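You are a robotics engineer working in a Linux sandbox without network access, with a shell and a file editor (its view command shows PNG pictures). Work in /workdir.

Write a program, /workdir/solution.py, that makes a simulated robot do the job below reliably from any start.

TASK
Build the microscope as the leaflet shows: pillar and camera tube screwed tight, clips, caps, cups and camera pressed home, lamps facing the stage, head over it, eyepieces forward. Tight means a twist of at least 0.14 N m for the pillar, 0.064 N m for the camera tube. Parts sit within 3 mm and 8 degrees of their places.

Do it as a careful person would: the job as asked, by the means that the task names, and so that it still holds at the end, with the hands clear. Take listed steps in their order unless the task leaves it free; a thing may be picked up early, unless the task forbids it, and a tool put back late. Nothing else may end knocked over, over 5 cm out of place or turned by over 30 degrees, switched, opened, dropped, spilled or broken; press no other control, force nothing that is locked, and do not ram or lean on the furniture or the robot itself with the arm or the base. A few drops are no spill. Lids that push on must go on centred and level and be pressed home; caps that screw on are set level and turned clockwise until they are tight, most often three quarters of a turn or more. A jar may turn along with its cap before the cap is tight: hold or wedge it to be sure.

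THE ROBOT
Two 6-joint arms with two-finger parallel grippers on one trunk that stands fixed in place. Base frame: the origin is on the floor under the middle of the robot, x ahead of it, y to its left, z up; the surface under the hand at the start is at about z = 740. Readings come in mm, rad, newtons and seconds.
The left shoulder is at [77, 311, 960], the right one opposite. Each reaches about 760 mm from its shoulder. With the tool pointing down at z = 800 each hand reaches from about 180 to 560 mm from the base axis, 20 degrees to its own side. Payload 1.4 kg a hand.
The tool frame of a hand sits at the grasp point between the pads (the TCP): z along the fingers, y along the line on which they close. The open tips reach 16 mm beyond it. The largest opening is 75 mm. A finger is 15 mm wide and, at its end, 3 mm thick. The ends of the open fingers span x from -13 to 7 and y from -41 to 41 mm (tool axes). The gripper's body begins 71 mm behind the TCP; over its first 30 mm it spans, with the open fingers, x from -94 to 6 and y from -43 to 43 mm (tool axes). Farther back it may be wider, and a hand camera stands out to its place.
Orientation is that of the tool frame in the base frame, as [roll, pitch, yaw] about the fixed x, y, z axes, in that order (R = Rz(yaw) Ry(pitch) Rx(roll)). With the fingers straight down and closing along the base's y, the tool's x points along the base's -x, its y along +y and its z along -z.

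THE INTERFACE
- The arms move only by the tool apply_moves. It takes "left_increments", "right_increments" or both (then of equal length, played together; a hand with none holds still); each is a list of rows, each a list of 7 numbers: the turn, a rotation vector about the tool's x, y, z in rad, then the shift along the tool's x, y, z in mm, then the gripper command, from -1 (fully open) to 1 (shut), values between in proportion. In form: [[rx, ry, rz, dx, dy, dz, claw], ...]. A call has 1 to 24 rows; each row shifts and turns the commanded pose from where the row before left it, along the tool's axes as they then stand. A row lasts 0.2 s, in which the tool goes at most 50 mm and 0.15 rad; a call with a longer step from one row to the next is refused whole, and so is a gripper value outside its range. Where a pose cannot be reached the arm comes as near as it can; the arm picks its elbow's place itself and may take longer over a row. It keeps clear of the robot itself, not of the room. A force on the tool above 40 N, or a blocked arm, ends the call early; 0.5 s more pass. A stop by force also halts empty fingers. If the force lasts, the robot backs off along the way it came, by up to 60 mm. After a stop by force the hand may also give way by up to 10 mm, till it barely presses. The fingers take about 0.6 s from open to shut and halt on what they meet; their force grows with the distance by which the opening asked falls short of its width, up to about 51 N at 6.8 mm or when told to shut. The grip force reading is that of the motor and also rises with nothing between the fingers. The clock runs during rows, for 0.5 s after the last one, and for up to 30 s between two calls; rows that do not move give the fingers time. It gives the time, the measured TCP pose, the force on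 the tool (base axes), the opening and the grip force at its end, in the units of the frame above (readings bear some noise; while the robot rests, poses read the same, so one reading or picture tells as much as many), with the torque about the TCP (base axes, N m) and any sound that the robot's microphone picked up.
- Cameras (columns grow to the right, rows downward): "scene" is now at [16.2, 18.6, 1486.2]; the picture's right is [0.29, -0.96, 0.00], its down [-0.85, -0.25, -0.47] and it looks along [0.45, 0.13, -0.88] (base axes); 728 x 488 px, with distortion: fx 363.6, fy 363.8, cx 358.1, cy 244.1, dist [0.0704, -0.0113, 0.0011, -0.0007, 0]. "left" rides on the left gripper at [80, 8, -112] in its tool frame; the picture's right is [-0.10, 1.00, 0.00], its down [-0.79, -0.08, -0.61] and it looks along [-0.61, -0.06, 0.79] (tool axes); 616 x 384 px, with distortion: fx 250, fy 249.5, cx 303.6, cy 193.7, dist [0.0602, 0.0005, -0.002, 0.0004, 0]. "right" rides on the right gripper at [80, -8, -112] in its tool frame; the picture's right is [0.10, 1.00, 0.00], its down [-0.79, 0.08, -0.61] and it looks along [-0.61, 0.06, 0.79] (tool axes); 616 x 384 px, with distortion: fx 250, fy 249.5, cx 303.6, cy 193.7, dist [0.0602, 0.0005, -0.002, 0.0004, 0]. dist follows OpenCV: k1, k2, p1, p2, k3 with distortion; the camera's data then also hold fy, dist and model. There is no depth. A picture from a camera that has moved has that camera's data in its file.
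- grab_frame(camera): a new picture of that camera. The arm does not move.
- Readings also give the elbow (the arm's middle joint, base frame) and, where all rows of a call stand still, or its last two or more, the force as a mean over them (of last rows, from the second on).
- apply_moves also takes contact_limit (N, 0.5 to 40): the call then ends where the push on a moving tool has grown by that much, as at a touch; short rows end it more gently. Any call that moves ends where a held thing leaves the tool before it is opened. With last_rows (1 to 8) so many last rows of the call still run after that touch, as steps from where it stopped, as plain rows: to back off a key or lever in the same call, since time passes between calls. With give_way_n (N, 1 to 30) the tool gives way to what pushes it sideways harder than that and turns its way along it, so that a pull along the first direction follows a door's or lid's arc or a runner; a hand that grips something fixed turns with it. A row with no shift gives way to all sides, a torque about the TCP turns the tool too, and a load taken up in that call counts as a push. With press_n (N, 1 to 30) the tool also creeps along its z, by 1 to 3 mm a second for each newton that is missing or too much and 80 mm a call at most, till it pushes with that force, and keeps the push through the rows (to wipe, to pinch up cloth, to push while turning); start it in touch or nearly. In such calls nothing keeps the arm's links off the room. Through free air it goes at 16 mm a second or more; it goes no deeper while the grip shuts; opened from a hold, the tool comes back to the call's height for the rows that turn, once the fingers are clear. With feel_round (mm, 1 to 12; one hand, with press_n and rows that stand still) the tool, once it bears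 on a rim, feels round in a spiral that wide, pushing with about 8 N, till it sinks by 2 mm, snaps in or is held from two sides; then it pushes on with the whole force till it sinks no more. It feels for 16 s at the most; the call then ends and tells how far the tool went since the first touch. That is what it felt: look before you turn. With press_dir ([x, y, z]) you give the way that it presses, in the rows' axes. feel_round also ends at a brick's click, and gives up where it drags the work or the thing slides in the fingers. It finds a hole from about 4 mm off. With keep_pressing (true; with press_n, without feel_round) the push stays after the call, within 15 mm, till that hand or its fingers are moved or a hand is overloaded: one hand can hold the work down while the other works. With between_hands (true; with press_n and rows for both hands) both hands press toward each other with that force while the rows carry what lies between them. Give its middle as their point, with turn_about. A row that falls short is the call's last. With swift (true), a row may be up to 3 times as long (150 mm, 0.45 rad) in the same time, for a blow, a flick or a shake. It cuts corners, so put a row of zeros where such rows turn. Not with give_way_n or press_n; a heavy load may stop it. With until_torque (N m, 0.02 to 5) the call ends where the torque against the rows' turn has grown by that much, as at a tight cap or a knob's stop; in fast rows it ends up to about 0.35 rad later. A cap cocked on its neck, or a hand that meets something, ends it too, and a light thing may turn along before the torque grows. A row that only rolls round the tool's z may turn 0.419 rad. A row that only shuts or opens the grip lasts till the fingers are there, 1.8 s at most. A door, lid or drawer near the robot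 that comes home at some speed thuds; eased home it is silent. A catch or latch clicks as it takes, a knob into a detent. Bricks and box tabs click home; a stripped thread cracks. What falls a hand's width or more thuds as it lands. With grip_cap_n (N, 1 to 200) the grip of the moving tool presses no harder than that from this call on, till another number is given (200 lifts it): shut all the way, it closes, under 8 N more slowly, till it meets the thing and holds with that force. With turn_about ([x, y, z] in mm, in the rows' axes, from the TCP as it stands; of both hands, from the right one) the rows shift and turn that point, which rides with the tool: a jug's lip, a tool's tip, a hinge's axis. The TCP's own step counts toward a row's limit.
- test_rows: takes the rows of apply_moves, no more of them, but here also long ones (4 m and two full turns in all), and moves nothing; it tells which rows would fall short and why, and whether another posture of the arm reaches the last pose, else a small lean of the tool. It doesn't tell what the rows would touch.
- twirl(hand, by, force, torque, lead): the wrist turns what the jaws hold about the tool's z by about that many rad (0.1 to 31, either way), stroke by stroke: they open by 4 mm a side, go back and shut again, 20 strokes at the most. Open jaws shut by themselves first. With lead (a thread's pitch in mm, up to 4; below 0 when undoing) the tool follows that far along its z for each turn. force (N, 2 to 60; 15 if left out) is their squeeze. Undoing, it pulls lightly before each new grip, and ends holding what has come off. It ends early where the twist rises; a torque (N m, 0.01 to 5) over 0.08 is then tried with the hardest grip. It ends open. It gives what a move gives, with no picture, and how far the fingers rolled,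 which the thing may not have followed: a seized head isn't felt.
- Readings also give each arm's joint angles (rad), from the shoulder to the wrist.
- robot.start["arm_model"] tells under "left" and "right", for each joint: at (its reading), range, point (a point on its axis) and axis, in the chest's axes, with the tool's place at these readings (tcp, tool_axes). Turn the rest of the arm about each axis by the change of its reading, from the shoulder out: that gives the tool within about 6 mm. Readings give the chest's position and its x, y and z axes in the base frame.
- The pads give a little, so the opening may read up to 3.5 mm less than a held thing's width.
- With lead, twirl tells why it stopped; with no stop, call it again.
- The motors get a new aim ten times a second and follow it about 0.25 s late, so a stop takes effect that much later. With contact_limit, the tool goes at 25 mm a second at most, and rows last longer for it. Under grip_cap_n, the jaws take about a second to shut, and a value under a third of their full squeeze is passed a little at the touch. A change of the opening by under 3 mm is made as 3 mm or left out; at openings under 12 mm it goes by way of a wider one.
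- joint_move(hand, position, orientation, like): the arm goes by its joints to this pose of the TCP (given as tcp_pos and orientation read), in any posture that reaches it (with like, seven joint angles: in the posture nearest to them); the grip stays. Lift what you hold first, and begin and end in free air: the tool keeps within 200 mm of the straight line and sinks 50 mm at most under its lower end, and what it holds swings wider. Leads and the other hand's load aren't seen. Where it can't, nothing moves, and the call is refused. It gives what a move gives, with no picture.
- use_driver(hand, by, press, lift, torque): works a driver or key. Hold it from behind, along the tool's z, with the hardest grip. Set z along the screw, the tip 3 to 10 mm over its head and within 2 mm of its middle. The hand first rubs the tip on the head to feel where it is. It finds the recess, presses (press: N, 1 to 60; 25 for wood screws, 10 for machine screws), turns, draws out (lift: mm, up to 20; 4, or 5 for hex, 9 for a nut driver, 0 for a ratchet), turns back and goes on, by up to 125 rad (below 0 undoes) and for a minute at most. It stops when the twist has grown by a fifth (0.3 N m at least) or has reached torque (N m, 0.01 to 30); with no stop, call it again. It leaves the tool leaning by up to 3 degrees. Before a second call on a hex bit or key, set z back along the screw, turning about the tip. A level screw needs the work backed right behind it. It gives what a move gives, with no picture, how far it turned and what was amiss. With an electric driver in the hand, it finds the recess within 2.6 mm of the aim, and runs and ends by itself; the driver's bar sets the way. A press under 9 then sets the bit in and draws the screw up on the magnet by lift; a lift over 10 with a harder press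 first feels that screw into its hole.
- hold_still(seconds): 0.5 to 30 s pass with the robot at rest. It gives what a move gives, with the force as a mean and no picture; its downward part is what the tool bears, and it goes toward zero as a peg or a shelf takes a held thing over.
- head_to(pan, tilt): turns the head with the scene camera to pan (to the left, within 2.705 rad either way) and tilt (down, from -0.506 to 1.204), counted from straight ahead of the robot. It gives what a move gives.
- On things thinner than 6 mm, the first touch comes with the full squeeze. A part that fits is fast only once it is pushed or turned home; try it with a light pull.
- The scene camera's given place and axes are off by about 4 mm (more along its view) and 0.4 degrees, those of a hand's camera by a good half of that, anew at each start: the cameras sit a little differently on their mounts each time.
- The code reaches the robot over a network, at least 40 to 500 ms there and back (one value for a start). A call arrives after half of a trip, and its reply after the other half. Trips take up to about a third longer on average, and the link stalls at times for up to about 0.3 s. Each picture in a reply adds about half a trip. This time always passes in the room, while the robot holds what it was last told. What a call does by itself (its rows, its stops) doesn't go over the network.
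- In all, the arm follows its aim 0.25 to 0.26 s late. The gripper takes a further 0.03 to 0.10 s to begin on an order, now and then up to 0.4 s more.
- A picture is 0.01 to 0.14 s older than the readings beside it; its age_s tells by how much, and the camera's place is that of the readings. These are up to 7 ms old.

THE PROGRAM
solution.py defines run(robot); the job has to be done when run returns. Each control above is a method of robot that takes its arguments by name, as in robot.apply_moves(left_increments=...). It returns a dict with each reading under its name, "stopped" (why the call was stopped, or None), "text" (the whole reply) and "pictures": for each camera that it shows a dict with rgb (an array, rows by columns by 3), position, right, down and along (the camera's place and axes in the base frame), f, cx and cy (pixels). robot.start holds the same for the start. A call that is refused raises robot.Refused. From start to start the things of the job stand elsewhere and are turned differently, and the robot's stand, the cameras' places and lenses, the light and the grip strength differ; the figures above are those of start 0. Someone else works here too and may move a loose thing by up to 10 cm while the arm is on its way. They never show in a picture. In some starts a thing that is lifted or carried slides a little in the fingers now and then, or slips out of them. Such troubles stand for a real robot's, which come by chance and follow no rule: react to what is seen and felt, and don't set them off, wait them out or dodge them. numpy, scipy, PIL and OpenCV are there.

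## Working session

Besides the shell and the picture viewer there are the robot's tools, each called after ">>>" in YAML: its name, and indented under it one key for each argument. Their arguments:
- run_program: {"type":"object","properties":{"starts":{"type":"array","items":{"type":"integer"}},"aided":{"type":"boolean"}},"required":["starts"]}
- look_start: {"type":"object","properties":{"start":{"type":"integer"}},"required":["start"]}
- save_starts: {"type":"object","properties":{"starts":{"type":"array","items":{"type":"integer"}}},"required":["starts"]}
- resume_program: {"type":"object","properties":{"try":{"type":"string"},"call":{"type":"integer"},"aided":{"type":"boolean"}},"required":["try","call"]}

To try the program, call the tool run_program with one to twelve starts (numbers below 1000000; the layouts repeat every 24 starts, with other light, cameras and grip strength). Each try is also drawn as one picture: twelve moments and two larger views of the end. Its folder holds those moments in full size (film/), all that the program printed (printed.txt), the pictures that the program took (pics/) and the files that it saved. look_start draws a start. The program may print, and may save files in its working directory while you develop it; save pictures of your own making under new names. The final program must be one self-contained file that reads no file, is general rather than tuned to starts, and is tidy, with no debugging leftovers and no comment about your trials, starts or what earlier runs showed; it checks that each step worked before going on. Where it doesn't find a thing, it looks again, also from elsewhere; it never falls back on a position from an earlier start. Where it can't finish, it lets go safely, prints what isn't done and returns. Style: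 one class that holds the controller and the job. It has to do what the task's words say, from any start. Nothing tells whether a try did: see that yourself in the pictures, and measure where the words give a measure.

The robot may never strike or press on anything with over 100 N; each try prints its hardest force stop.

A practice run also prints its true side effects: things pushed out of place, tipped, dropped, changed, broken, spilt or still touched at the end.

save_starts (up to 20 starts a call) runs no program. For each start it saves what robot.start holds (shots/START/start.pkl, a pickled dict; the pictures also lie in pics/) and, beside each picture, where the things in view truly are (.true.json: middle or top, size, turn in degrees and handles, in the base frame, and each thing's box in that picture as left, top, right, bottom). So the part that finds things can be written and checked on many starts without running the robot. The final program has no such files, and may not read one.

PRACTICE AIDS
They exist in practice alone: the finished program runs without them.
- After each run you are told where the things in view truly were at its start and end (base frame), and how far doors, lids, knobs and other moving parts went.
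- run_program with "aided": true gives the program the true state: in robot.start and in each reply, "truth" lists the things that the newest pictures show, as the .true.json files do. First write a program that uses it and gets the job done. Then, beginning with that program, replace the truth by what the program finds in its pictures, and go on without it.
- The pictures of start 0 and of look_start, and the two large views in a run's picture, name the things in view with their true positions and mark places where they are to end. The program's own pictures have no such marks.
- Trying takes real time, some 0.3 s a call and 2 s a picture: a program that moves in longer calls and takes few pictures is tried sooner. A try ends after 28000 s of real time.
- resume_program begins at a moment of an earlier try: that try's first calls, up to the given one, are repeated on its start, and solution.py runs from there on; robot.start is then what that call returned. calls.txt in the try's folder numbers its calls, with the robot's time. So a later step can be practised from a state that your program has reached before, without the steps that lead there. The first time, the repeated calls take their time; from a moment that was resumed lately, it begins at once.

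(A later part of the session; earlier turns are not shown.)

>>> run_program:
  starts: [120,145,123,124,126,127,128,133,136,137,138,139]
  aided: true

```text
start 120: the program ran to its end; ended at 197 s after 78 calls; force stops 0; side effects: none; picture: runs/037_start120/film.png
truly, at the start (base frame, mm): microscope base middle [455.0, 130.0, 760.0], turned -91.0 degrees; blue filter middle [314.0, 537.0, 755.0], turned -90.0 degrees; stage plate middle [314.0, 457.0, 756.0], turned -90.0 degrees; spot lamp middle [461.0, 598.0, 748.0], turned 132.0 degrees; spot lamp middle [235.0, 143.0, 748.0], turned -15.0 degrees; spacer sleeve middle [605.0, 297.0, 775.0], turned -25.0 degrees; focus arm middle [490.0, 438.0, 763.0], turned -2.0 degrees; microscope head middle [485.0, -49.0, 809.0], turned 69.0 degrees; eyepiece middle [302.0, 34.0, 763.0], turned 71.0 degrees; eyepiece middle [384.0, -10.0, 763.0], turned -113.0 degrees; stage clip middle [406.0, 409.0, 745.0], turned 124.0 degrees; stage clip middle [226.0, 595.0, 745.0], turned 94.0 degrees; pillar middle [528.0, -152.0, 824.0], turned -92.0 degrees; pillar cap middle [332.0, -241.0, 748.0], turned 20.0 degrees; camera tube middle [488.0, -306.0, 755.0], turned -148.0 degrees; microscope camera middle [364.0, -180.0, 758.0], turned 8.0 degrees
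truly, at the end (base frame, mm): microscope base middle [455.0, 130.0, 760.0], turned -91.0 degrees; blue filter middle [314.0, 537.0, 755.0], turned -90.0 degrees; stage plate middle [314.0, 457.0, 756.0], turned -90.0 degrees; spot lamp middle [461.0, 598.0, 748.0], turned 132.0 degrees; spot lamp middle [235.0, 143.0, 748.0], turned -15.0 degrees; spacer sleeve middle [605.0, 297.0, 775.0], turned -25.0 degrees; focus arm middle [490.0, 438.0, 763.0], turned -2.0 degrees; microscope head middle [485.0, -49.0, 809.0], turned 69.0 degrees; eyepiece middle [302.0, 34.0, 763.0], turned 71.0 degrees; eyepiece middle [384.0, -10.0, 763.0], turned -113.0 degrees; stage clip middle [406.0, 409.0, 745.0], turned 124.0 degrees; stage clip middle [226.0, 595.0, 745.0], turned 94.0 degrees; pillar middle [528.0, -152.0, 824.0], turned -92.0 degrees; pillar cap middle [332.0, -241.0, 748.0], turned 20.0 degrees; camera tube middle [488.0, -306.0, 755.0], turned -148.0 degrees; microscope camera middle [364.0, -180.0, 758.0], turned 8.0 degrees

start 145: the program ran to its end; ended at 192 s after 70 calls; force stops 0; side effects: none; picture: runs/037_start145/film.png
truly, at the start (base frame, mm): microscope base middle [477.0, 32.0, 760.0], turned -86.0 degrees; blue filter middle [314.0, 437.0, 755.0], turned -90.0 degrees; stage plate middle [314.0, 357.0, 756.0], turned -90.0 degrees; spot lamp middle [406.0, 303.0, 749.0], turned -136.0 degrees; spot lamp middle [218.0, 173.0, 748.0], turned -2.0 degrees; spacer sleeve middle [581.0, 160.0, 775.0], turned 168.0 degrees; focus arm middle [528.0, 301.0, 763.0], turned -126.0 degrees; microscope head middle [500.0, -168.0, 811.0], turned -90.0 degrees; eyepiece middle [292.0, -184.0, 763.0], turned 124.0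 degrees; eyepiece middle [290.0, 53.0, 763.0], turned -174.0 degrees; stage clip middle [501.0, 416.0, 745.0], turned -33.0 degrees; stage clip middle [365.0, 263.0, 750.0], turned -153.0 degrees; pillar middle [519.0, -268.0, 824.0], turned -90.0 degrees; pillar cap middle [379.0, -165.0, 748.0], turned -174.0 degrees; camera tube middle [307.0, -98.0, 755.0], turned 133.0 degrees; microscope camera middle [370.0, -222.0, 758.0], turned 128.0 degrees
truly, at the end (base frame, mm): microscope base middle [477.0, 32.0, 760.0], turned -86.0 degrees; blue filter middle [314.0, 437.0, 755.0], turned -90.0 degrees; stage plate middle [314.0, 357.0, 756.0], turned -90.0 degrees; spot lamp middle [406.0, 303.0, 749.0], turned -136.0 degrees; spot lamp middle [218.0, 173.0, 748.0], turned -2.0 degrees; spacer sleeve middle [581.0, 160.0, 775.0], turned 168.0 degrees; focus arm middle [528.0, 301.0, 763.0], turned -126.0 degrees; microscope head middle [500.0, -168.0, 811.0], turned -90.0 degrees; eyepiece middle [292.0, -184.0, 763.0], turned 124.0 degrees; eyepiece middle [290.0, 53.0, 763.0], turned -174.0 degrees; stage clip middle [501.0, 416.0, 745.0], turned -33.0 degrees; stage clip middle [365.0, 263.0, 750.0], turned -153.0 degrees; pillar middle [519.0, -268.0, 824.0], turned -90.0 degrees; pillar cap middle [379.0, -165.0, 748.0], turned -174.0 degrees; camera tube middle [307.0, -98.0, 755.0], turned 133.0 degrees; microscope camera middle [370.0, -222.0, 758.0], turned 128.0 degrees

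start 123: the program ran to its end; ended at 253 s after 87 calls; force stops 0; side effects: none; picture: runs/037_start123/film.png
truly, at the start (base frame, mm): microscope base middle [447.0, 42.0, 760.0], turned -95.0 degrees; blue filter middle [244.0, 420.0, 755.0], turned -90.0 degrees; stage plate middle [244.0, 340.0, 756.0], turned -90.0 degrees; spot lamp middle [390.0, 436.0, 748.0], turned -122.0 degrees; spot lamp middle [360.0, 532.0, 748.0], turned 126.0 degrees; spacer sleeve middle [401.0, 189.0, 775.0], turned -53.0 degrees; focus arm middle [563.0, 384.0, 763.0], turned 86.0 degrees; microscope head middle [496.0, -118.0, 807.0], turned -94.0 degrees; eyepiece middle [286.0, 103.0, 763.0], turned 55.0 degrees; eyepiece middle [338.0, -98.0, 763.0], turned -156.0 degrees; stage clip middle [301.0, 441.0, 750.0], turned 96.0 degrees; stage clip middle [209.0, 43.0, 745.0], turned 143.0 degrees; pillar middle [459.0, -255.0, 824.0], turned -90.0 degrees; pillar cap middle [334.0, -265.0, 748.0], turned 80.0 degrees; camera tube middle [268.0, -235.0, 755.0], turned -104.0 degrees; microscope camera middle [293.0, -328.0, 758.0], turned 115.0 degrees
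truly, at the end (base frame, mm): microscope base middle [447.0, 42.0, 760.0], turned -95.0 degrees; blue filter middle [244.0, 420.0, 755.0], turned -90.0 degrees; stage plate middle [244.0, 340.0, 756.0], turned -90.0 degrees; spot lamp middle [390.0, 436.0, 748.0], turned -122.0 degrees; spot lamp middle [360.0, 532.0, 748.0], turned 126.0 degrees; spacer sleeve middle [401.0, 189.0, 775.0], turned -53.0 degrees; focus arm middle [563.0, 384.0, 763.0], turned 86.0 degrees; microscope head middle [496.0, -118.0, 807.0], turned -94.0 degrees; eyepiece middle [286.0, 103.0, 763.0], turned 55.0 degrees; eyepiece middle [338.0, -98.0, 763.0], turned -156.0 degrees; stage clip middle [301.0, 441.0, 750.0], turned 96.0 degrees; stage clip middle [209.0, 43.0, 745.0], turned 143.0 degrees; pillar middle [459.0, -255.0, 824.0], turned -90.0 degrees; pillar cap middle [334.0, -265.0, 748.0], turned 80.0 degrees; camera tube middle [268.0, -235.0, 755.0], turned -104.0 degrees; microscope camera middle [293.0, -328.0, 758.0], turned 115.0 degrees

start 124: the program ran to its end; ended at 220 s after 79 calls; force stops 0; side effects: none; picture: runs/037_start124/film.png
truly, at the start (base frame, mm): microscope base middle [657.0, 16.0, 760.0], turned -176.0 degrees; blue filter middle [398.0, 396.0, 755.0], turned -84.0 degrees; stage plate middle [407.0, 317.0, 756.0], turned -84.0 degrees; spot lamp middle [500.0, 449.0, 749.0], turned -65.0 degrees; spot lamp middle [512.0, 384.0, 748.0], turned 21.0 degrees; spacer sleeve middle [571.0, 209.0, 775.0], turned 117.0 degrees; focus arm middle [593.0, 331.0, 763.0], turned -87.0 degrees; microscope head middle [450.0, -294.0, 802.0], turned -122.0 degrees; eyepiece middle [336.0, 31.0, 763.0], turned -178.0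 degrees; eyepiece middle [529.0, -53.0, 763.0], turned 104.0 degrees; stage clip middle [347.0, 263.0, 749.0], turned -129.0 degrees; stage clip middle [459.0, 225.0, 750.0], turned 74.0 degrees; pillar middle [643.0, -321.0, 824.0], turned -90.0 degrees; pillar cap middle [457.0, -400.0, 748.0], turned 24.0 degrees; camera tube middle [404.0, 30.0, 755.0], turned 106.0 degrees; microscope camera middle [504.0, 8.0, 758.0], turned -5.0 degrees
truly, at the end (base frame, mm): microscope base middle [657.0, 16.0, 760.0], turned -176.0 degrees; blue filter middle [398.0, 396.0, 755.0], turned -84.0 degrees; stage plate middle [407.0, 317.0, 756.0], turned -84.0 degrees; spot lamp middle [500.0, 449.0, 749.0], turned -65.0 degrees; spot lamp middle [512.0, 384.0, 748.0], turned 21.0 degrees; spacer sleeve middle [571.0, 209.0, 775.0], turned 117.0 degrees; focus arm middle [593.0, 331.0, 763.0], turned -87.0 degrees; microscope head middle [450.0, -294.0, 802.0], turned -122.0 degrees; eyepiece middle [336.0, 31.0, 763.0], turned -178.0 degrees; eyepiece middle [529.0, -53.0, 763.0], turned 104.0 degrees; stage clip middle [347.0, 263.0, 749.0], turned -129.0 degrees; stage clip middle [459.0, 225.0, 750.0], turned 74.0 degrees; pillar middle [643.0, -321.0, 824.0], turned -90.0 degrees; pillar cap middle [457.0, -400.0, 748.0], turned 24.0 degrees; camera tube middle [404.0, 30.0, 755.0], turned 106.0 degrees; microscope camera middle [504.0, 8.0, 758.0], turned -5.0 degrees

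start 126: the program ran to its end; ended at 224 s after 77 calls; force stops 0; side effects: none; picture: runs/037_start126/film.png
truly, at the start (base frame, mm): microscope base middle [530.0, 34.0, 760.0], turned -87.0 degrees; blue filter middle [351.0, 464.0, 755.0], turned -89.0 degrees; stage plate middle [352.0, 384.0, 756.0], turned -89.0 degrees; spot lamp middle [293.0, 359.0, 753.0], turned -35.0 degrees; spot lamp middle [391.0, 325.0, 753.0], turned 31.0 degrees; spacer sleeve middle [491.0, 430.0, 775.0], turned -63.0 degrees; focus arm middle [595.0, 259.0, 763.0], turned -19.0 degrees; microscope head middle [738.0, -299.0, 772.0], turned 82.0 degrees; eyepiece middle [298.0, 131.0, 763.0], turned 10.0 degrees; eyepiece middle [375.0, 106.0, 763.0], turned 137.0 degrees; stage clip middle [314.0, 21.0, 745.0], turned 131.0 degrees; stage clip middle [394.0, 471.0, 750.0], turned 9.0 degrees; pillar middle [566.0, -295.0, 824.0], turned -99.0 degrees; pillar cap middle [454.0, -111.0, 748.0], turned 34.0 degrees; camera tube middle [374.0, -318.0, 755.0], turned 108.0 degrees; microscope camera middle [351.0, -110.0, 758.0], turned 165.0 degrees
truly, at the end (base frame, mm): microscope base middle [530.0, 34.0, 760.0], turned -87.0 degrees; blue filter middle [351.0, 464.0, 755.0], turned -89.0 degrees; stage plate middle [352.0, 384.0, 756.0], turned -89.0 degrees; spot lamp middle [293.0, 359.0, 753.0], turned -35.0 degrees; spot lamp middle [391.0, 325.0, 753.0], turned 31.0 degrees; spacer sleeve middle [491.0, 430.0, 775.0], turned -63.0 degrees; focus arm middle [595.0, 259.0, 763.0], turned -19.0 degrees; microscope head middle [738.0, -299.0, 772.0], turned 82.0 degrees; eyepiece middle [298.0, 131.0, 763.0], turned 10.0 degrees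; eyepiece middle [375.0, 106.0, 763.0], turned 137.0 degrees; stage clip middle [314.0, 21.0, 745.0], turned 131.0 degrees; stage clip middle [394.0, 471.0, 750.0], turned 9.0 degrees; pillar middle [566.0, -295.0, 824.0], turned -99.0 degrees; pillar cap middle [454.0, -111.0, 748.0], turned 34.0 degrees; camera tube middle [374.0, -318.0, 755.0], turned 108.0 degrees; microscope camera middle [351.0, -110.0, 758.0], turned 165.0 degrees

start 127: the program ran to its end; ended at 135 s after 51 calls; force stops 0; side effects: none; picture: runs/037_start127/film.png
truly, at the start (base frame, mm): microscope base middle [488.0, -11.0, 760.0], turned -92.0 degrees; blue filter middle [364.0, 387.0, 755.0], turned -90.0 degrees; stage plate middle [364.0, 307.0, 756.0], turned -90.0 degrees; spot lamp middle [287.0, 174.0, 751.0], turned 68.0 degrees; spot lamp middle [318.0, 113.0, 748.0], turned 97.0 degrees; spacer sleeve middle [312.0, 472.0, 775.0], turned 138.0 degrees; focus arm middle [605.0, 235.0, 763.0], turned 44.0 degrees; microscope head middle [637.0, -248.0, 772.0], turned 27.0 degrees; eyepiece middle [534.0, 118.0, 763.0], turned 149.0 degrees; eyepiece middle [336.0, -474.0, 763.0], turned -11.0 degrees; stage clip middle [338.0, 236.0, 750.0], turned 33.0 degrees; stage clip middle [270.0, 289.0, 745.0], turned 92.0 degrees; pillar middle [547.0, -322.0, 824.0], turned -91.0 degrees; pillar cap middle [301.0, -248.0, 748.0], turned -12.0 degrees; camera tube middle [400.0, -183.0, 755.0], turned -161.0 degrees; microscope camera middle [348.0, -384.0, 758.0], turned -133.0 degrees
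truly, at the end (base frame, mm): microscope base middle [394.0, -28.0, 760.0], turned -92.0 degrees; blue filter middle [364.0, 387.0, 755.0], turned -90.0 degrees; stage plate middle [364.0, 307.0, 756.0], turned -90.0 degrees; spot lamp middle [287.0, 174.0, 751.0], turned 68.0 degrees; spot lamp middle [318.0, 113.0, 748.0], turned 97.0 degrees; microscope head middle [637.0, -248.0, 772.0], turned 27.0 degrees; eyepiece middle [534.0, 118.0, 763.0], turned 149.0 degrees; eyepiece middle [336.0, -474.0, 763.0], turned -11.0 degrees; stage clip middle [338.0, 236.0, 750.0], turned 33.0 degrees; stage clip middle [270.0, 289.0, 745.0], turned 92.0 degrees; pillar middle [547.0, -322.0, 824.0], turned -91.0 degrees; pillar cap middle [301.0, -248.0, 748.0], turned -12.0 degrees; camera tube middle [400.0, -183.0, 755.0], turned -161.0 degrees; microscope camera middle [348.0, -384.0, 758.0], turned -133.0 degrees; eye cup middle [384.0, -280.0, 747.0], turned -88.0 degrees; eye cup middle [438.0, -364.0, 747.0], turned 129.0 degrees

start 128: the program ran to its end; ended at 249 s after 102 calls; force stops 0; side effects: none; picture: runs/037_start128/film.png
truly, at the start (base frame, mm): microscope base middle [531.0, 135.0, 760.0], turned -88.0 degrees; blue filter middle [397.0, 552.0, 755.0], turned -89.0 degrees; stage plate middle [399.0, 472.0, 756.0], turned -89.0 degrees; spot lamp middle [321.0, 405.0, 751.0], turned 40.0 degrees; spot lamp middle [571.0, 284.0, 748.0], turned -81.0 degrees; spacer sleeve middle [521.0, 570.0, 775.0], turned 151.0 degrees; focus arm middle [711.0, 498.0, 763.0], turned 107.0 degrees; microscope head middle [812.0, -232.0, 802.0], turned 95.0 degrees; eyepiece middle [367.0, -182.0, 763.0], turned 166.0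 degrees; eyepiece middle [455.0, -252.0, 763.0], turned -47.0 degrees; stage clip middle [488.0, 498.0, 745.0], turned 38.0 degrees; stage clip middle [322.0, 518.0, 748.0], turned -165.0 degrees; pillar cap middle [718.0, -132.0, 748.0], turned 89.0 degrees; camera tube middle [352.0, 103.0, 755.0], turned 127.0 degrees; microscope camera middle [435.0, -61.0, 758.0], turned -89.0 degrees; eye cup middle [361.0, 204.0, 747.0], turned 158.0 degrees
truly, at the end (base frame, mm): microscope base middle [531.0, 135.0, 760.0], turned -88.0 degrees; blue filter middle [397.0, 552.0, 755.0], turned -89.0 degrees; stage plate middle [399.0, 472.0, 756.0], turned -89.0 degrees; spot lamp middle [321.0, 405.0, 751.0], turned 40.0 degrees; spot lamp middle [571.0, 284.0, 748.0], turned -81.0 degrees; spacer sleeve middle [521.0, 570.0, 775.0], turned 151.0 degrees; focus arm middle [711.0, 498.0, 763.0], turned 107.0 degrees; microscope head middle [812.0, -232.0, 802.0], turned 95.0 degrees; eyepiece middle [367.0, -182.0, 763.0], turned 166.0 degrees; eyepiece middle [455.0, -252.0, 763.0], turned -47.0 degrees; stage clip middle [488.0, 498.0, 745.0], turned 38.0 degrees; stage clip middle [322.0, 518.0, 748.0], turned -165.0 degrees; pillar middle [572.0, -189.0, 824.0], turned -95.0 degrees; pillar cap middle [718.0, -132.0, 748.0], turned 89.0 degrees; camera tube middle [352.0, 103.0, 755.0], turned 127.0 degrees; microscope camera middle [435.0, -61.0, 758.0], turned -89.0 degrees

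start 133: the program ran to its end; ended at 290 s after 92 calls; force stops 0; side effects: none; picture: runs/037_start133/film.png
truly, at the start (base frame, mm): microscope base middle [598.0, 166.0, 760.0], turned 12.0 degrees; blue filter middle [348.0, 499.0, 755.0], turned -88.0 degrees; stage plate middle [351.0, 419.0, 756.0], turned -88.0 degrees; spot lamp middle [433.0, 241.0, 748.0], turned -178.0 degrees; spot lamp middle [286.0, 164.0, 748.0], turned 154.0 degrees; spacer sleeve middle [578.0, 574.0, 775.0], turned -99.0 degrees; focus arm middle [601.0, 453.0, 763.0], turned 100.0 degrees; microscope head middle [474.0, -204.0, 802.0], turned 89.0 degrees; eyepiece middle [329.0, -68.0, 763.0], turned 86.0 degrees; eyepiece middle [432.0, 121.0, 763.0], turned 26.0 degrees; stage clip middle [471.0, 362.0, 745.0], turned 141.0 degrees; stage clip middle [464.0, 565.0, 745.0], turned -137.0 degrees; pillar middle [559.0, -155.0, 824.0], turned -90.0 degrees; pillar cap middle [375.0, 89.0, 748.0], turned 124.0 degrees; camera tube middle [625.0, -230.0, 755.0], turned 175.0 degrees; microscope camera middle [731.0, -164.0, 758.0], turned 161.0 degrees
truly, at the end (base frame, mm): microscope base middle [598.0, 166.0, 760.0], turned 12.0 degrees; blue filter middle [348.0, 499.0, 755.0], turned -88.0 degrees; stage plate middle [351.0, 419.0, 756.0], turned -88.0 degrees; spot lamp middle [433.0, 241.0, 748.0], turned -178.0 degrees; spot lamp middle [286.0, 164.0, 748.0], turned 154.0 degrees; spacer sleeve middle [578.0, 574.0, 775.0], turned -99.0 degrees; focus arm middle [601.0, 453.0, 763.0], turned 100.0 degrees; microscope head middle [474.0, -204.0, 802.0], turned 89.0 degrees; eyepiece middle [329.0, -68.0, 763.0], turned 86.0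 degrees; eyepiece middle [432.0, 121.0, 763.0], turned 26.0 degrees; stage clip middle [471.0, 362.0, 745.0], turned 141.0 degrees; stage clip middle [464.0, 565.0, 745.0], turned -137.0 degrees; pillar middle [559.0, -155.0, 824.0], turned -90.0 degrees; pillar cap middle [375.0, 89.0, 748.0], turned 124.0 degrees; camera tube middle [625.0, -230.0, 755.0], turned 175.0 degrees; microscope camera middle [731.0, -164.0, 758.0], turned 161.0 degrees

start 136: the program ran to its end; ended at 218 s after 80 calls; force stops 0; side effects: none; picture: runs/037_start136/film.png
truly, at the start (base frame, mm): microscope base middle [539.0, 66.0, 760.0], turned -86.0 degrees; blue filter middle [454.0, 473.0, 755.0], turned -92.0 degrees; stage plate middle [450.0, 393.0, 756.0], turned -92.0 degrees; spot lamp middle [507.0, 503.0, 751.0], turned -123.0 degrees; spot lamp middle [610.0, 516.0, 748.0], turned 167.0 degrees; spacer sleeve middle [614.0, 459.0, 775.0], turned -40.0 degrees; focus arm middle [627.0, 220.0, 763.0], turned -93.0 degrees; microscope head middle [745.0, -190.0, 782.0], turned -136.0 degrees; eyepiece middle [418.0, -112.0, 763.0], turned -21.0 degrees; eyepiece middle [516.0, -378.0, 763.0], turned -91.0 degrees; stage clip middle [421.0, 323.0, 750.0], turned -121.0 degrees; stage clip middle [444.0, 513.0, 748.0], turned 53.0 degrees; pillar middle [629.0, -249.0, 824.0], turned -91.0 degrees; pillar cap middle [516.0, -433.0, 748.0], turned 121.0 degrees; camera tube middle [369.0, -248.0, 755.0], turned -172.0 degrees; microscope camera middle [374.0, -9.0, 758.0], turned 10.0 degrees
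truly, at the end (base frame, mm): microscope base middle [539.0, 66.0, 760.0], turned -86.0 degrees; blue filter middle [454.0, 473.0, 755.0], turned -92.0 degrees; stage plate middle [450.0, 393.0, 756.0], turned -92.0 degrees; spot lamp middle [507.0, 503.0, 751.0], turned -123.0 degrees; spot lamp middle [610.0, 516.0, 748.0], turned 167.0 degrees; spacer sleeve middle [614.0, 459.0, 775.0], turned -40.0 degrees; focus arm middle [627.0, 220.0, 763.0], turned -93.0 degrees; microscope head middle [745.0, -190.0, 782.0], turned -136.0 degrees; eyepiece middle [418.0, -112.0, 763.0], turned -21.0 degrees; eyepiece middle [516.0, -378.0, 763.0], turned -91.0 degrees; stage clip middle [421.0, 323.0, 750.0], turned -121.0 degrees; stage clip middle [444.0, 513.0, 748.0], turned 53.0 degrees; pillar middle [629.0, -249.0, 824.0], turned -91.0 degrees; pillar cap middle [516.0, -433.0, 748.0], turned 121.0 degrees; camera tube middle [369.0, -248.0, 755.0], turned -172.0 degrees; microscope camera middle [374.0, -9.0, 758.0], turned 10.0 degrees

start 137: the program ran to its end; ended at 200 s after 79 calls; force stops 0; side effects: none; picture: runs/037_start137/film.png
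truly, at the start (base frame, mm): microscope base middle [498.0, 157.0, 760.0], turned -90.0 degrees; blue filter middle [372.0, 527.0, 755.0], turned -87.0 degrees; stage plate middle [376.0, 447.0, 756.0], turned -87.0 degrees; spot lamp middle [391.0, 300.0, 753.0], turned 178.0 degrees; spot lamp middle [340.0, 617.0, 748.0], turned -57.0 degrees; spacer sleeve middle [541.0, 570.0, 775.0], turned -96.0 degrees; focus arm middle [629.0, 364.0, 763.0], turned 166.0 degrees; microscope head middle [409.0, -5.0, 802.0], turned 74.0 degrees; eyepiece middle [401.0, -184.0, 763.0], turned -155.0 degrees; eyepiece middle [346.0, -232.0, 763.0], turned 32.0 degrees; stage clip middle [623.0, 607.0, 745.0], turned 17.0 degrees; stage clip middle [335.0, 167.0, 745.0], turned 49.0 degrees; pillar middle [558.0, -134.0, 824.0], turned -89.0 degrees; pillar cap middle [684.0, -165.0, 748.0], turned -152.0 degrees; camera tube middle [380.0, -121.0, 755.0], turned 16.0 degrees; eye cup middle [357.0, -320.0, 747.0], turned -108.0 degrees
truly, at the end (base frame, mm): microscope base middle [498.0, 157.0, 760.0], turned -90.0 degrees; blue filter middle [372.0, 527.0, 755.0], turned -87.0 degrees; stage plate middle [376.0, 447.0, 756.0], turned -87.0 degrees; spot lamp middle [391.0, 300.0, 753.0], turned 178.0 degrees; spot lamp middle [340.0, 617.0, 748.0], turned -57.0 degrees; spacer sleeve middle [541.0, 570.0, 775.0], turned -96.0 degrees; focus arm middle [629.0, 364.0, 763.0], turned 166.0 degrees; microscope head middle [409.0, -5.0, 802.0], turned 74.0 degrees; eyepiece middle [401.0, -184.0, 763.0], turned -155.0 degrees; eyepiece middle [346.0, -232.0, 763.0], turned 32.0 degrees; stage clip middle [623.0, 607.0, 745.0], turned 17.0 degrees; stage clip middle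 [335.0, 167.0, 745.0], turned 49.0 degrees; pillar middle [558.0, -134.0, 824.0], turned -89.0 degrees; camera tube middle [380.0, -121.0, 755.0], turned 16.0 degrees; microscope camera middle [536.0, -236.0, 758.0], turned 23.0 degrees; eye cup middle [357.0, -320.0, 747.0], turned -108.0 degrees

start 138: the program ran to its end; ended at 230 s after 93 calls; force stops 0; side effects: none; picture: runs/037_start138/film.png
truly, at the start (base frame, mm): microscope base middle [538.0, 134.0, 760.0], turned -88.0 degrees; blue filter middle [382.0, 575.0, 755.0], turned -92.0 degrees; stage plate middle [379.0, 495.0, 756.0], turned -92.0 degrees; spot lamp middle [317.0, -12.0, 748.0], turned -38.0 degrees; spot lamp middle [521.0, 459.0, 748.0], turned -118.0 degrees; spacer sleeve middle [565.0, 560.0, 775.0], turned -60.0 degrees; focus arm middle [651.0, 471.0, 763.0], turned 85.0 degrees; microscope head middle [461.0, -145.0, 807.0], turned 108.0 degrees; eyepiece middle [462.0, -308.0, 763.0], turned -169.0 degrees; eyepiece middle [410.0, -271.0, 763.0], turned -166.0 degrees; stage clip middle [445.0, 425.0, 749.0], turned -54.0 degrees; stage clip middle [296.0, 262.0, 745.0], turned -87.0 degrees; pillar middle [542.0, -173.0, 824.0], turned -79.0 degrees; pillar cap middle [664.0, -61.0, 748.0], turned 87.0 degrees; camera tube middle [505.0, 317.0, 755.0], turned 139.0 degrees; microscope camera middle [328.0, -177.0, 758.0], turned -35.0 degrees
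truly, at the end (base frame, mm): microscope base middle [538.0, 134.0, 760.0], turned -88.0 degrees; blue filter middle [382.0, 575.0, 755.0], turned -92.0 degrees; stage plate middle [379.0, 495.0, 756.0], turned -92.0 degrees; spot lamp middle [317.0, -12.0, 748.0], turned -38.0 degrees; spot lamp middle [521.0, 459.0, 748.0], turned -118.0 degrees; spacer sleeve middle [565.0, 560.0, 775.0], turned -60.0 degrees; focus arm middle [651.0, 471.0, 763.0], turned 85.0 degrees; microscope head middle [461.0, -145.0, 807.0], turned 108.0 degrees; eyepiece middle [462.0, -308.0, 763.0], turned -169.0 degrees; eyepiece middle [410.0, -271.0, 763.0], turned -166.0 degrees; stage clip middle [445.0, 425.0, 749.0], turned -54.0 degrees; stage clip middle [296.0, 262.0, 745.0], turned -87.0 degrees; pillar middle [542.0, -173.0, 824.0], turned -79.0 degrees; pillar cap middle [664.0, -61.0, 748.0], turned 87.0 degrees; camera tube middle [505.0, 317.0, 755.0], turned 139.0 degrees; microscope camera middle [328.0, -177.0, 758.0], turned -35.0 degrees

start 139: the program ran to its end; ended at 211 s after 76 calls; force stops 0; side effects: none; picture: runs/037_start139/film.png
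truly, at the start (base frame, mm): microscope base middle [444.0, 136.0, 760.0], turned -92.0 degrees; blue filter middle [400.0, 562.0, 755.0], turned -91.0 degrees; stage plate middle [399.0, 482.0, 756.0], turned -91.0 degrees; spot lamp middle [584.0, 164.0, 748.0], turned 9.0 degrees; spot lamp middle [294.0, 26.0, 748.0], turned 1.0 degrees; spacer sleeve middle [659.0, 513.0, 775.0], turned -43.0 degrees; focus arm middle [595.0, 400.0, 763.0], turned 71.0 degrees; microscope head middle [689.0, -83.0, 772.0], turned 55.0 degrees; eyepiece middle [289.0, 209.0, 763.0], turned -81.0 degrees; eyepiece middle [318.0, -93.0, 763.0], turned -98.0 degrees; stage clip middle [551.0, 586.0, 745.0], turned 67.0 degrees; stage clip middle [273.0, 64.0, 745.0], turned -135.0 degrees; pillar middle [562.0, -153.0, 824.0], turned -91.0 degrees; pillar cap middle [474.0, -315.0, 748.0], turned 71.0 degrees; camera tube middle [386.0, -143.0, 755.0], turned -7.0 degrees; microscope camera middle [401.0, -312.0, 758.0], turned 114.0 degrees
truly, at the end (base frame, mm): microscope base middle [444.0, 136.0, 760.0], turned -92.0 degrees; blue filter middle [400.0, 562.0, 755.0], turned -91.0 degrees; stage plate middle [399.0, 482.0, 756.0], turned -91.0 degrees; spot lamp middle [584.0, 164.0, 748.0], turned 9.0 degrees; spot lamp middle [294.0, 26.0, 748.0], turned 1.0 degrees; spacer sleeve middle [659.0, 513.0, 775.0], turned -43.0 degrees; focus arm middle [595.0, 400.0, 763.0], turned 71.0 degrees; microscope head middle [689.0, -83.0, 772.0], turned 55.0 degrees; eyepiece middle [289.0, 209.0, 763.0], turned -81.0 degrees; eyepiece middle [318.0, -93.0, 763.0], turned -98.0 degrees; stage clip middle [551.0, 586.0, 745.0], turned 67.0 degrees; stage clip middle [273.0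, 64.0, 745.0], turned -135.0 degrees; pillar middle [562.0, -153.0, 824.0], turned -91.0 degrees; pillar cap middle [474.0, -315.0, 748.0], turned 71.0 degrees; camera tube middle [386.0, -143.0, 755.0], turned -7.0 degrees; microscope camera middle [401.0, -312.0, 758.0], turned 114.0 degrees
```

```bash
cd /workdir; ls runs | tail -15; for d in runs/037_start1*; do echo == $d; grep -A14 CRASH $d/log.txt | tail -6; done | head -100; cat dev/cfg.py; cat tmp/crashes
```

```text
036_start6
036_start7
036_start8
037_start120
037_start123
037_start124
037_start126
037_start127
037_start128
037_start133
037_start136
037_start137
037_start138
037_start139
037_start145
== runs/037_start120
    self.search(everywhere)
    ~~~~~~~~~~~^^^^^^^^^^^^
  File "<string>", line 65, in search
  File "<string>", line 73, in save
  File "<string>", line 30, in dump
AttributeError: Can't get local object 'before.<locals>.<lambda>'
== runs/037_start123
    self.search(everywhere)
    ~~~~~~~~~~~^^^^^^^^^^^^
  File "<string>", line 65, in search
  File "<string>", line 73, in save
  File "<string>", line 30, in dump
AttributeError: Can't get local object 'before.<locals>.<lambda>'
== runs/037_start124
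    self.search(everywhere)
    ~~~~~~~~~~~^^^^^^^^^^^^
  File "<string>", line 65, in search
  File "<string>", line 73, in save
  File "<string>", line 30, in dump
AttributeError: Can't get local object 'before.<locals>.<lambda>'
== runs/037_start126
    self.search(everywhere)
    ~~~~~~~~~~~^^^^^^^^^^^^
  File "<string>", line 65, in search
  File "<string>", line 73, in save
  File "<string>", line 30, in dump
AttributeError: Can't get local object 'before.<locals>.<lambda>'
== runs/037_start127
  File "/workdir/runs/037_start127/prog.py", line 2323, in search
    self.tour(views, self.shared([clue for thing in doubtful for clue in thing.clues[:1 + thing.lost] * 2]), 150)
    ~~~~~~~~~^^^^^^^^^^^^^^^^^^^^^^^^^^^^^^^^^^^^^^^^^^^^^^^^^^^^^^^^^^^^^^^^^^^^^^^^^^^^^^^^^^^^^^^^^^^^^^^^^^^^
  File "/workdir/runs/037_start127/prog.py", line 2282, in tour
    self.look(hand)
    ~~~~~~~~~^^^^^^
== runs/037_start128
    self.search(everywhere)
    ~~~~~~~~~~~^^^^^^^^^^^^
  File "<string>", line 65, in search
  File "<string>", line 73, in save
  File "<string>", line 30, in dump
AttributeError: Can't get local object 'before.<locals>.<lambda>'
== runs/037_start133
    self.search(everywhere)
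    ~~~~~~~~~~~^^^^^^^^^^^^
  File "<string>", line 65, in search
  File "<string>", line 73, in save
  File "<string>", line 30, in dump
AttributeError: Can't get local object 'before.<locals>.<lambda>'
== runs/037_start136
    self.search(everywhere)
    ~~~~~~~~~~~^^^^^^^^^^^^
  File "<string>", line 65, in search
  File "<string>", line 73, in save
  File "<string>", line 30, in dump
AttributeError: Can't get local object 'before.<locals>.<lambda>'
== runs/037_start137
    self.search(everywhere)
    ~~~~~~~~~~~^^^^^^^^^^^^
  File "<string>", line 65, in search
  File "<string>", line 73, in save
  File "<string>", line 30, in dump
AttributeError: Can't get local object 'before.<locals>.<lambda>'
== runs/037_start138
    self.search(everywhere)
    ~~~~~~~~~~~^^^^^^^^^^^^
  File "<string>", line 65, in search
  File "<string>", line 73, in save
  File "<string>", line 30, in dump
AttributeError: Can't get local object 'before.<locals>.<lambda>'
== runs/037_start139
    self.search(everywhere)
    ~~~~~~~~~~~^^^^^^^^^^^^
  File "<string>", line 65, in search
  File "<string>", line 73, in save
  File "<string>", line 30, in dump
AttributeError: Can't get local object 'before.<locals>.<lambda>'
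== runs/037_start145
    self.search(everywhere)
    ~~~~~~~~~~~^^^^^^^^^^^^
  File "<string>", line 65, in search
  File "<string>", line 73, in save
  File "<string>", line 30, in dump
AttributeError: Can't get local object 'before.<locals>.<lambda>'
LIMIT=32
def before(b,P,np,S):
    b.survey(); b.survey=lambda:None; b.find_all(); B=b.belief; steps=b.steps
    if S%24 in (6,8,16,19):
        base,pil,arm,head=(B.of(k)[0] for k in('base','pillar','arm','head')); seat=steps[8][0]; seat.parent=arm
        keep=pil.pose,arm.pose; pil.pose=base.pose@steps[4][0].pose; arm.pose=pil.pose@steps[6][0].pose
        cost,legs=P.plan(B,head,P.seat_stops(B,head,seat)); pil.pose,arm.pose=keep
        leg=legs[0]; h=leg.hand; rest=head.pose; b.note('EXP plan',cost,leg.point,leg.width,len(legs))
        def say(w):
            r=B.read[h]; b.note('EXP',w,'tcp',B.pose(h)[:3,3],'lead',(b.lead(h,r)*1e3).round().tolist(),'lag',((P.backward(h,b.aim[h])-r-b.lead(h,r))*1e3).round().tolist(),'off',P.difference(b.aim[h],P.tool_pose(b.reply,h)),np.array(b.reply[h+'_wrist_force']))
        def attempt(w,f):
            try: f()
            except P.Trouble as e: b.note('EXP TROUBLE',w,b.reply['stopped']); say(w); b.take(b.robot.hold_still(seconds=1.0)); say('after'); return False
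            say(w); return True
        try:
            b.grasp(head,leg); b.hold(head,leg); say('held'); start=B.pose(h); play=b.play
            def short(hand,aims,**k):
                for i in range(0,len(aims),3): play(hand,aims[i:i+3],**k); say('short')
            b.play=short
            ok=attempt('lift',lambda:b.slide(h,P.shifted(start,30*P.Z))); del b.play
            b.look(h,head); b.note('EXP seen',b.spy_on(head))
            for n in (4,7,12,24):
                ok=ok and attempt('still %d'%n,lambda:b.play(h,np.tile(P.backward(h,b.aim[h]),(n,1))))
            ok=ok and attempt('up',lambda:b.slide(h,P.shifted(start,60*P.Z),3))
            attempt('down',lambda:b.slide(h,P.shifted(start,1*P.Z),12))
            attempt('relift',lambda:b.slide(h,P.shifted(start,45*P.Z)))
            attempt('down',lambda:b.slide(h,P.shifted(start,-2*P.Z),12))
            B.hand_over(head,None); B.place(head,rest,P.doubt((5,5,1),(1,1,5))); b.relax(h); b.let_go(h,10); b.park(h); b.lose(head)
        except P.Trouble as e:
            b.note('EXP FAILED',e); b.clear()
    b.steps=steps[1:4] if S%24 in (4,13,1,3) else steps[1:3]; b.square_up=lambda:None
```

```bash
cd /workdir; grep -A40 CRASH runs/037_start127/log.txt | cut -c1-200 | grep -v '~~\|\^^' | tail -22; cat dev/harness.py; wc -l src/*.py
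```

```text
CRASH Traceback (most recent call last):
  File "solution.py", line 8, in run
    if 'before' in cfg: cfg['before'](b,P,np,S)
  File "<string>", line 3, in before
  File "/workdir/runs/037_start127/prog.py", line 2950, in find_all
    self.search(everywhere)
  File "<string>", line 60, in search
  File "/workdir/runs/037_start127/prog.py", line 2323, in search
    self.tour(views, self.shared([clue for thing in doubtful for clue in thing.clues[:1 + thing.lost] * 2]), 150)
  File "/workdir/runs/037_start127/prog.py", line 2282, in tour
    self.look(hand)
  File "<string>", line 46, in look
  File "/workdir/runs/037_start127/prog.py", line 2105, in look
    if shares[thing] is not None and shares[thing] < 0.4 and self.recapture(thing):
  File "/workdir/runs/037_start127/prog.py", line 2131, in recapture
    self.look("scene")
  File "<string>", line 46, in look
  File "/workdir/runs/037_start127/prog.py", line 2105, in look
    if shares[thing] is not None and shares[thing] < 0.4 and self.recapture(thing):
  File "/workdir/runs/037_start127/prog.py", line 2136, in recapture
    raise Trouble("the base has been moved")
prog.Trouble: the base has been moved
import sys,os,glob,json,pickle,time,importlib.util,traceback
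os.environ['OMP_NUM_THREADS']=os.environ['OPENBLAS_NUM_THREADS']='1'
import numpy as np, cv2
cv2.setNumThreads(1)
def load():
    src=''.join(open(f).read() for f in sorted(glob.glob('/workdir/src/[a-z]_*.py')))
    open('prog.py','w').write(src); spec=importlib.util.spec_from_file_location('prog',os.path.abspath('prog.py')); m=importlib.util.module_from_spec(spec); sys.modules['prog']=m; spec.loader.exec_module(m); return m
sys.path.insert(0,'/workdir/dev'); P=load(); np.set_printoptions(precision=1,suppress=True,linewidth=220)
class Tap:
    def __init__(s,robot): s.r=robot; s.n=0; s.start=robot.start; s.Refused=robot.Refused; s.sounds=[]; s.truth=None
    def __getattr__(s,k):
        f=getattr(s.r,k)
        def g(**kw):
            s.n+=1; r=f(**kw)
            for l in r['text'].split('\n'):
                if any(w in l.lower() for w in('sound','click','thud','crack','hear')): s.sounds.append(l); LOG.write('   SOUND %d %s %s\n'%(s.n,l,r.get('heard')))
            if r.get('truth'): s.truth=r['truth']
            if 'reach' in r['text']: LOG.write('   REACH %d %s\n'%(s.n,[l for l in r['text'].split('\n') if 'reach' in l]))
            if r.get('stopped'): LOG.write('   STOP %d %s\n'%(s.n,r['stopped']))
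            return r
        return g
LOG=open('log.txt','w',buffering=1); JL=open('joints.txt','w',buffering=1); os.makedirs('seen',exist_ok=True)
def fmt(w):
    if isinstance(w,np.ndarray) and w.shape==(6,): return '[%.1f %.1f %.1f|%.1f %.1f %.1f]'%(*w[:3],*np.degrees(w[3:]))
    if isinstance(w,(float,np.floating)): return '%.2f'%w
    if isinstance(w,(list,tuple)): return '('+' '.join(map(fmt,w))+')'
    return str(w)
SH={id(v):k for k,v in P.SHAPES.items()}
def dump(obj,f):
    p=pickle.Pickler(open(f,'wb')); p.persistent_id=lambda o:SH.get(id(o)) if isinstance(o,P.Shape) else None; p.dump(obj)
def undump(f):
    u=pickle.Unpickler(open(f,'rb')); u.persistent_load=lambda k:P.SHAPES[k]; return u.load()
class Dev(P.Builder):
    def note(s,*w): LOG.write('%d '%s.robot.n+' '.join(map(fmt,w))+s.err+'\n'); s.err=''
    err=''
    def spy(s,hand):
        if not AIDED: return ''
        if not s.robot.truth: s.robot.grab_frame(camera=hand)
        return [(x['name'][-6:],x['centre'][2],x['yaw']) for x in s.things() if x['name'] in('pillar','camera tube','microscope head','focus arm') and x['centre'][2]>840]
    def spy_on(s,part):
        if s.robot.truth: s.against(part)
        return ''
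    def things(s): T=s.robot.truth or []; return T['things'] if isinstance(T,dict) else T
    def look(s,name,*a,**k):
        s.robot.truth=None; n=s.robot.n+1
        try: return super().look(name,*a,**k)
        finally:
            p=s.view.picture
            if a and s.robot.truth: s.against(a[-1] if a[-1].holder is not None or a[0].holder is None else a[0])
            dump((s.view.name,p.rgb,p.lens,p.distortion,p.read,s.belief),'seen/%d.pkl'%n)
            if AIDED: TRUTH[n]=s.things()
    def miss(s,t,T):
        B=s.belief; m=P.apply(B.pose(t),t.shape.middle); c=[x for x in T if NAMES.get(x['name'])==t.kind]
        if not c: return None
        x=min(c,key=lambda x:np.linalg.norm(m-x['centre'])); return m-x['centre'],x
    def against(s,t):
        B=s.belief; T=s.things(); e,b=s.miss(t,T),s.miss(t.seat.parent if t.seat else B.things[1],T)
        if e: s.err=' ~%s t%.0f/%s y%s z%s'%((e[0]-(b[0] if b else 0)).round(1),P.angle(B.pose(t)[:3,2],P.Z)/P.DEG,e[1]['tilt'],e[1]['yaw'],e[1]['centre'][2])
    def search(s,everywhere):
        s.note('SEARCH',everywhere,[t.kind for t in s.belief.things if t.lost]); n=s.robot.n; lost=[t for t in s.belief.things if t.lost]; super().search(everywhere); P.TRACE.clear()
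        T=[x for k,v in TRUTH.items() if k>n for x in v]; b=s.miss(s.belief.things[1],T); out=[]
        for t in lost:
            e=None if t.lost else s.miss(t,T)
            if t.lost or (e and np.linalg.norm(e[0]-(b[0] if b else 0))>7): out.append(t.kind+(' LOST' if t.lost else str(e[0].round())))
        import resource; s.note('SEARCHED',out,'MB',resource.getrusage(0).ru_maxrss//1024); s.save('search')
    def play(s,hand,aims,**k):
        try: super().play(hand,aims,**k)
        finally:
            r=s.belief.read[hand]; JL.write('%d %s lag %s fr %s tcp %s w %.1f f %s\n'%(s.robot.n,hand[0],((P.backward(hand,s.aim[hand])-r-s.lead(hand,r))*1e3).round(),(s.friction(hand,r)*1e3).round(),s.belief.pose(hand)[:3,3],s.belief.width[hand],np.array(s.reply[hand+'_wrist_force'])))
        if time.time()>T0+s.limit*60 or os.path.getsize('/workdir/tmp/crashes')>=s.crashes: raise SystemExit
    limit=999; crashes=7
    def save(s,tag):
        dump((s.robot.n,{k:v for k,v in s.__dict__.items() if k not in('robot','view','reply','setbacks')}),'state_%d.pkl'%s.robot.n); pickle.dump(TRUTH,open('truth.pkl','wb'))
        s.note('== SAVED',tag,'clock %.0f cpu %.0f real %.0f'%(s.reply['clock'],time.process_time(),time.time()-T0))
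    def restore(s,f):
        s.robot.n,d=undump(f); s.__dict__.update(d); s.drift={h:20 for h in P.SIDE}; s.take(s.robot.start)
    def achieve(s,seat):
        if seat.kind in s.skip and seat.part is None: return None
        n=s.robot.n
        try: why=super().achieve(seat)
        except Exception:
            LOG.write('CRASH '+traceback.format_exc()); why='crash'; open('/workdir/tmp/crashes','a').write('x')
            seat.flaw='crash'
            try: s.recover()
            except Exception: LOG.write('CRASH '+traceback.format_exc())
        if s.robot.n>n or why: s.note('== FAILED' if why else '== DONE',seat.kind,why or ''); s.save(seat.kind)
        return why
    def build(s):
        s.survey()
        for step in s.steps:
            for i,seat in enumerate(step):
                bearers=[t for t in s.belief.of(seat.on) if t.seat or seat.on=='base']
                if not bearers: continue
                seat.parent=bearers[i%len(bearers)]; s.achieve(seat)
                if seat.part is None and seat.kind in('pillar','sleeve','arm','head'): return
            if step[0].kind=='tube': s.achieve(seat.parent.seat)
        s.square_up()
    skip=()
TRUTH={}; T0=time.time(); AIDED=False
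NAMES={'microscope base':'base','blue filter':'filter','stage plate':'plate','spot lamp':'lamp','spacer sleeve':'sleeve','focus arm':'arm','microscope head':'head','eyepiece':'eyepiece','stage clip':'clip','pillar':'pillar','pillar cap':'cap','camera tube':'tube','microscope camera':'camera','eye cup':'cup'}
   105 src/a_geometry.py
   185 src/b_shapes.py
    95 src/c_parts.py
   190 src/d_picture.py
   131 src/e_kinematics.py
   247 src/f_belief.py
   155 src/g_grips.py
   347 src/h_space.py
   362 src/i_finder.py
   270 src/k_control.py
   260 src/l_seeing.py
   701 src/m_job.py
  3048 total
```

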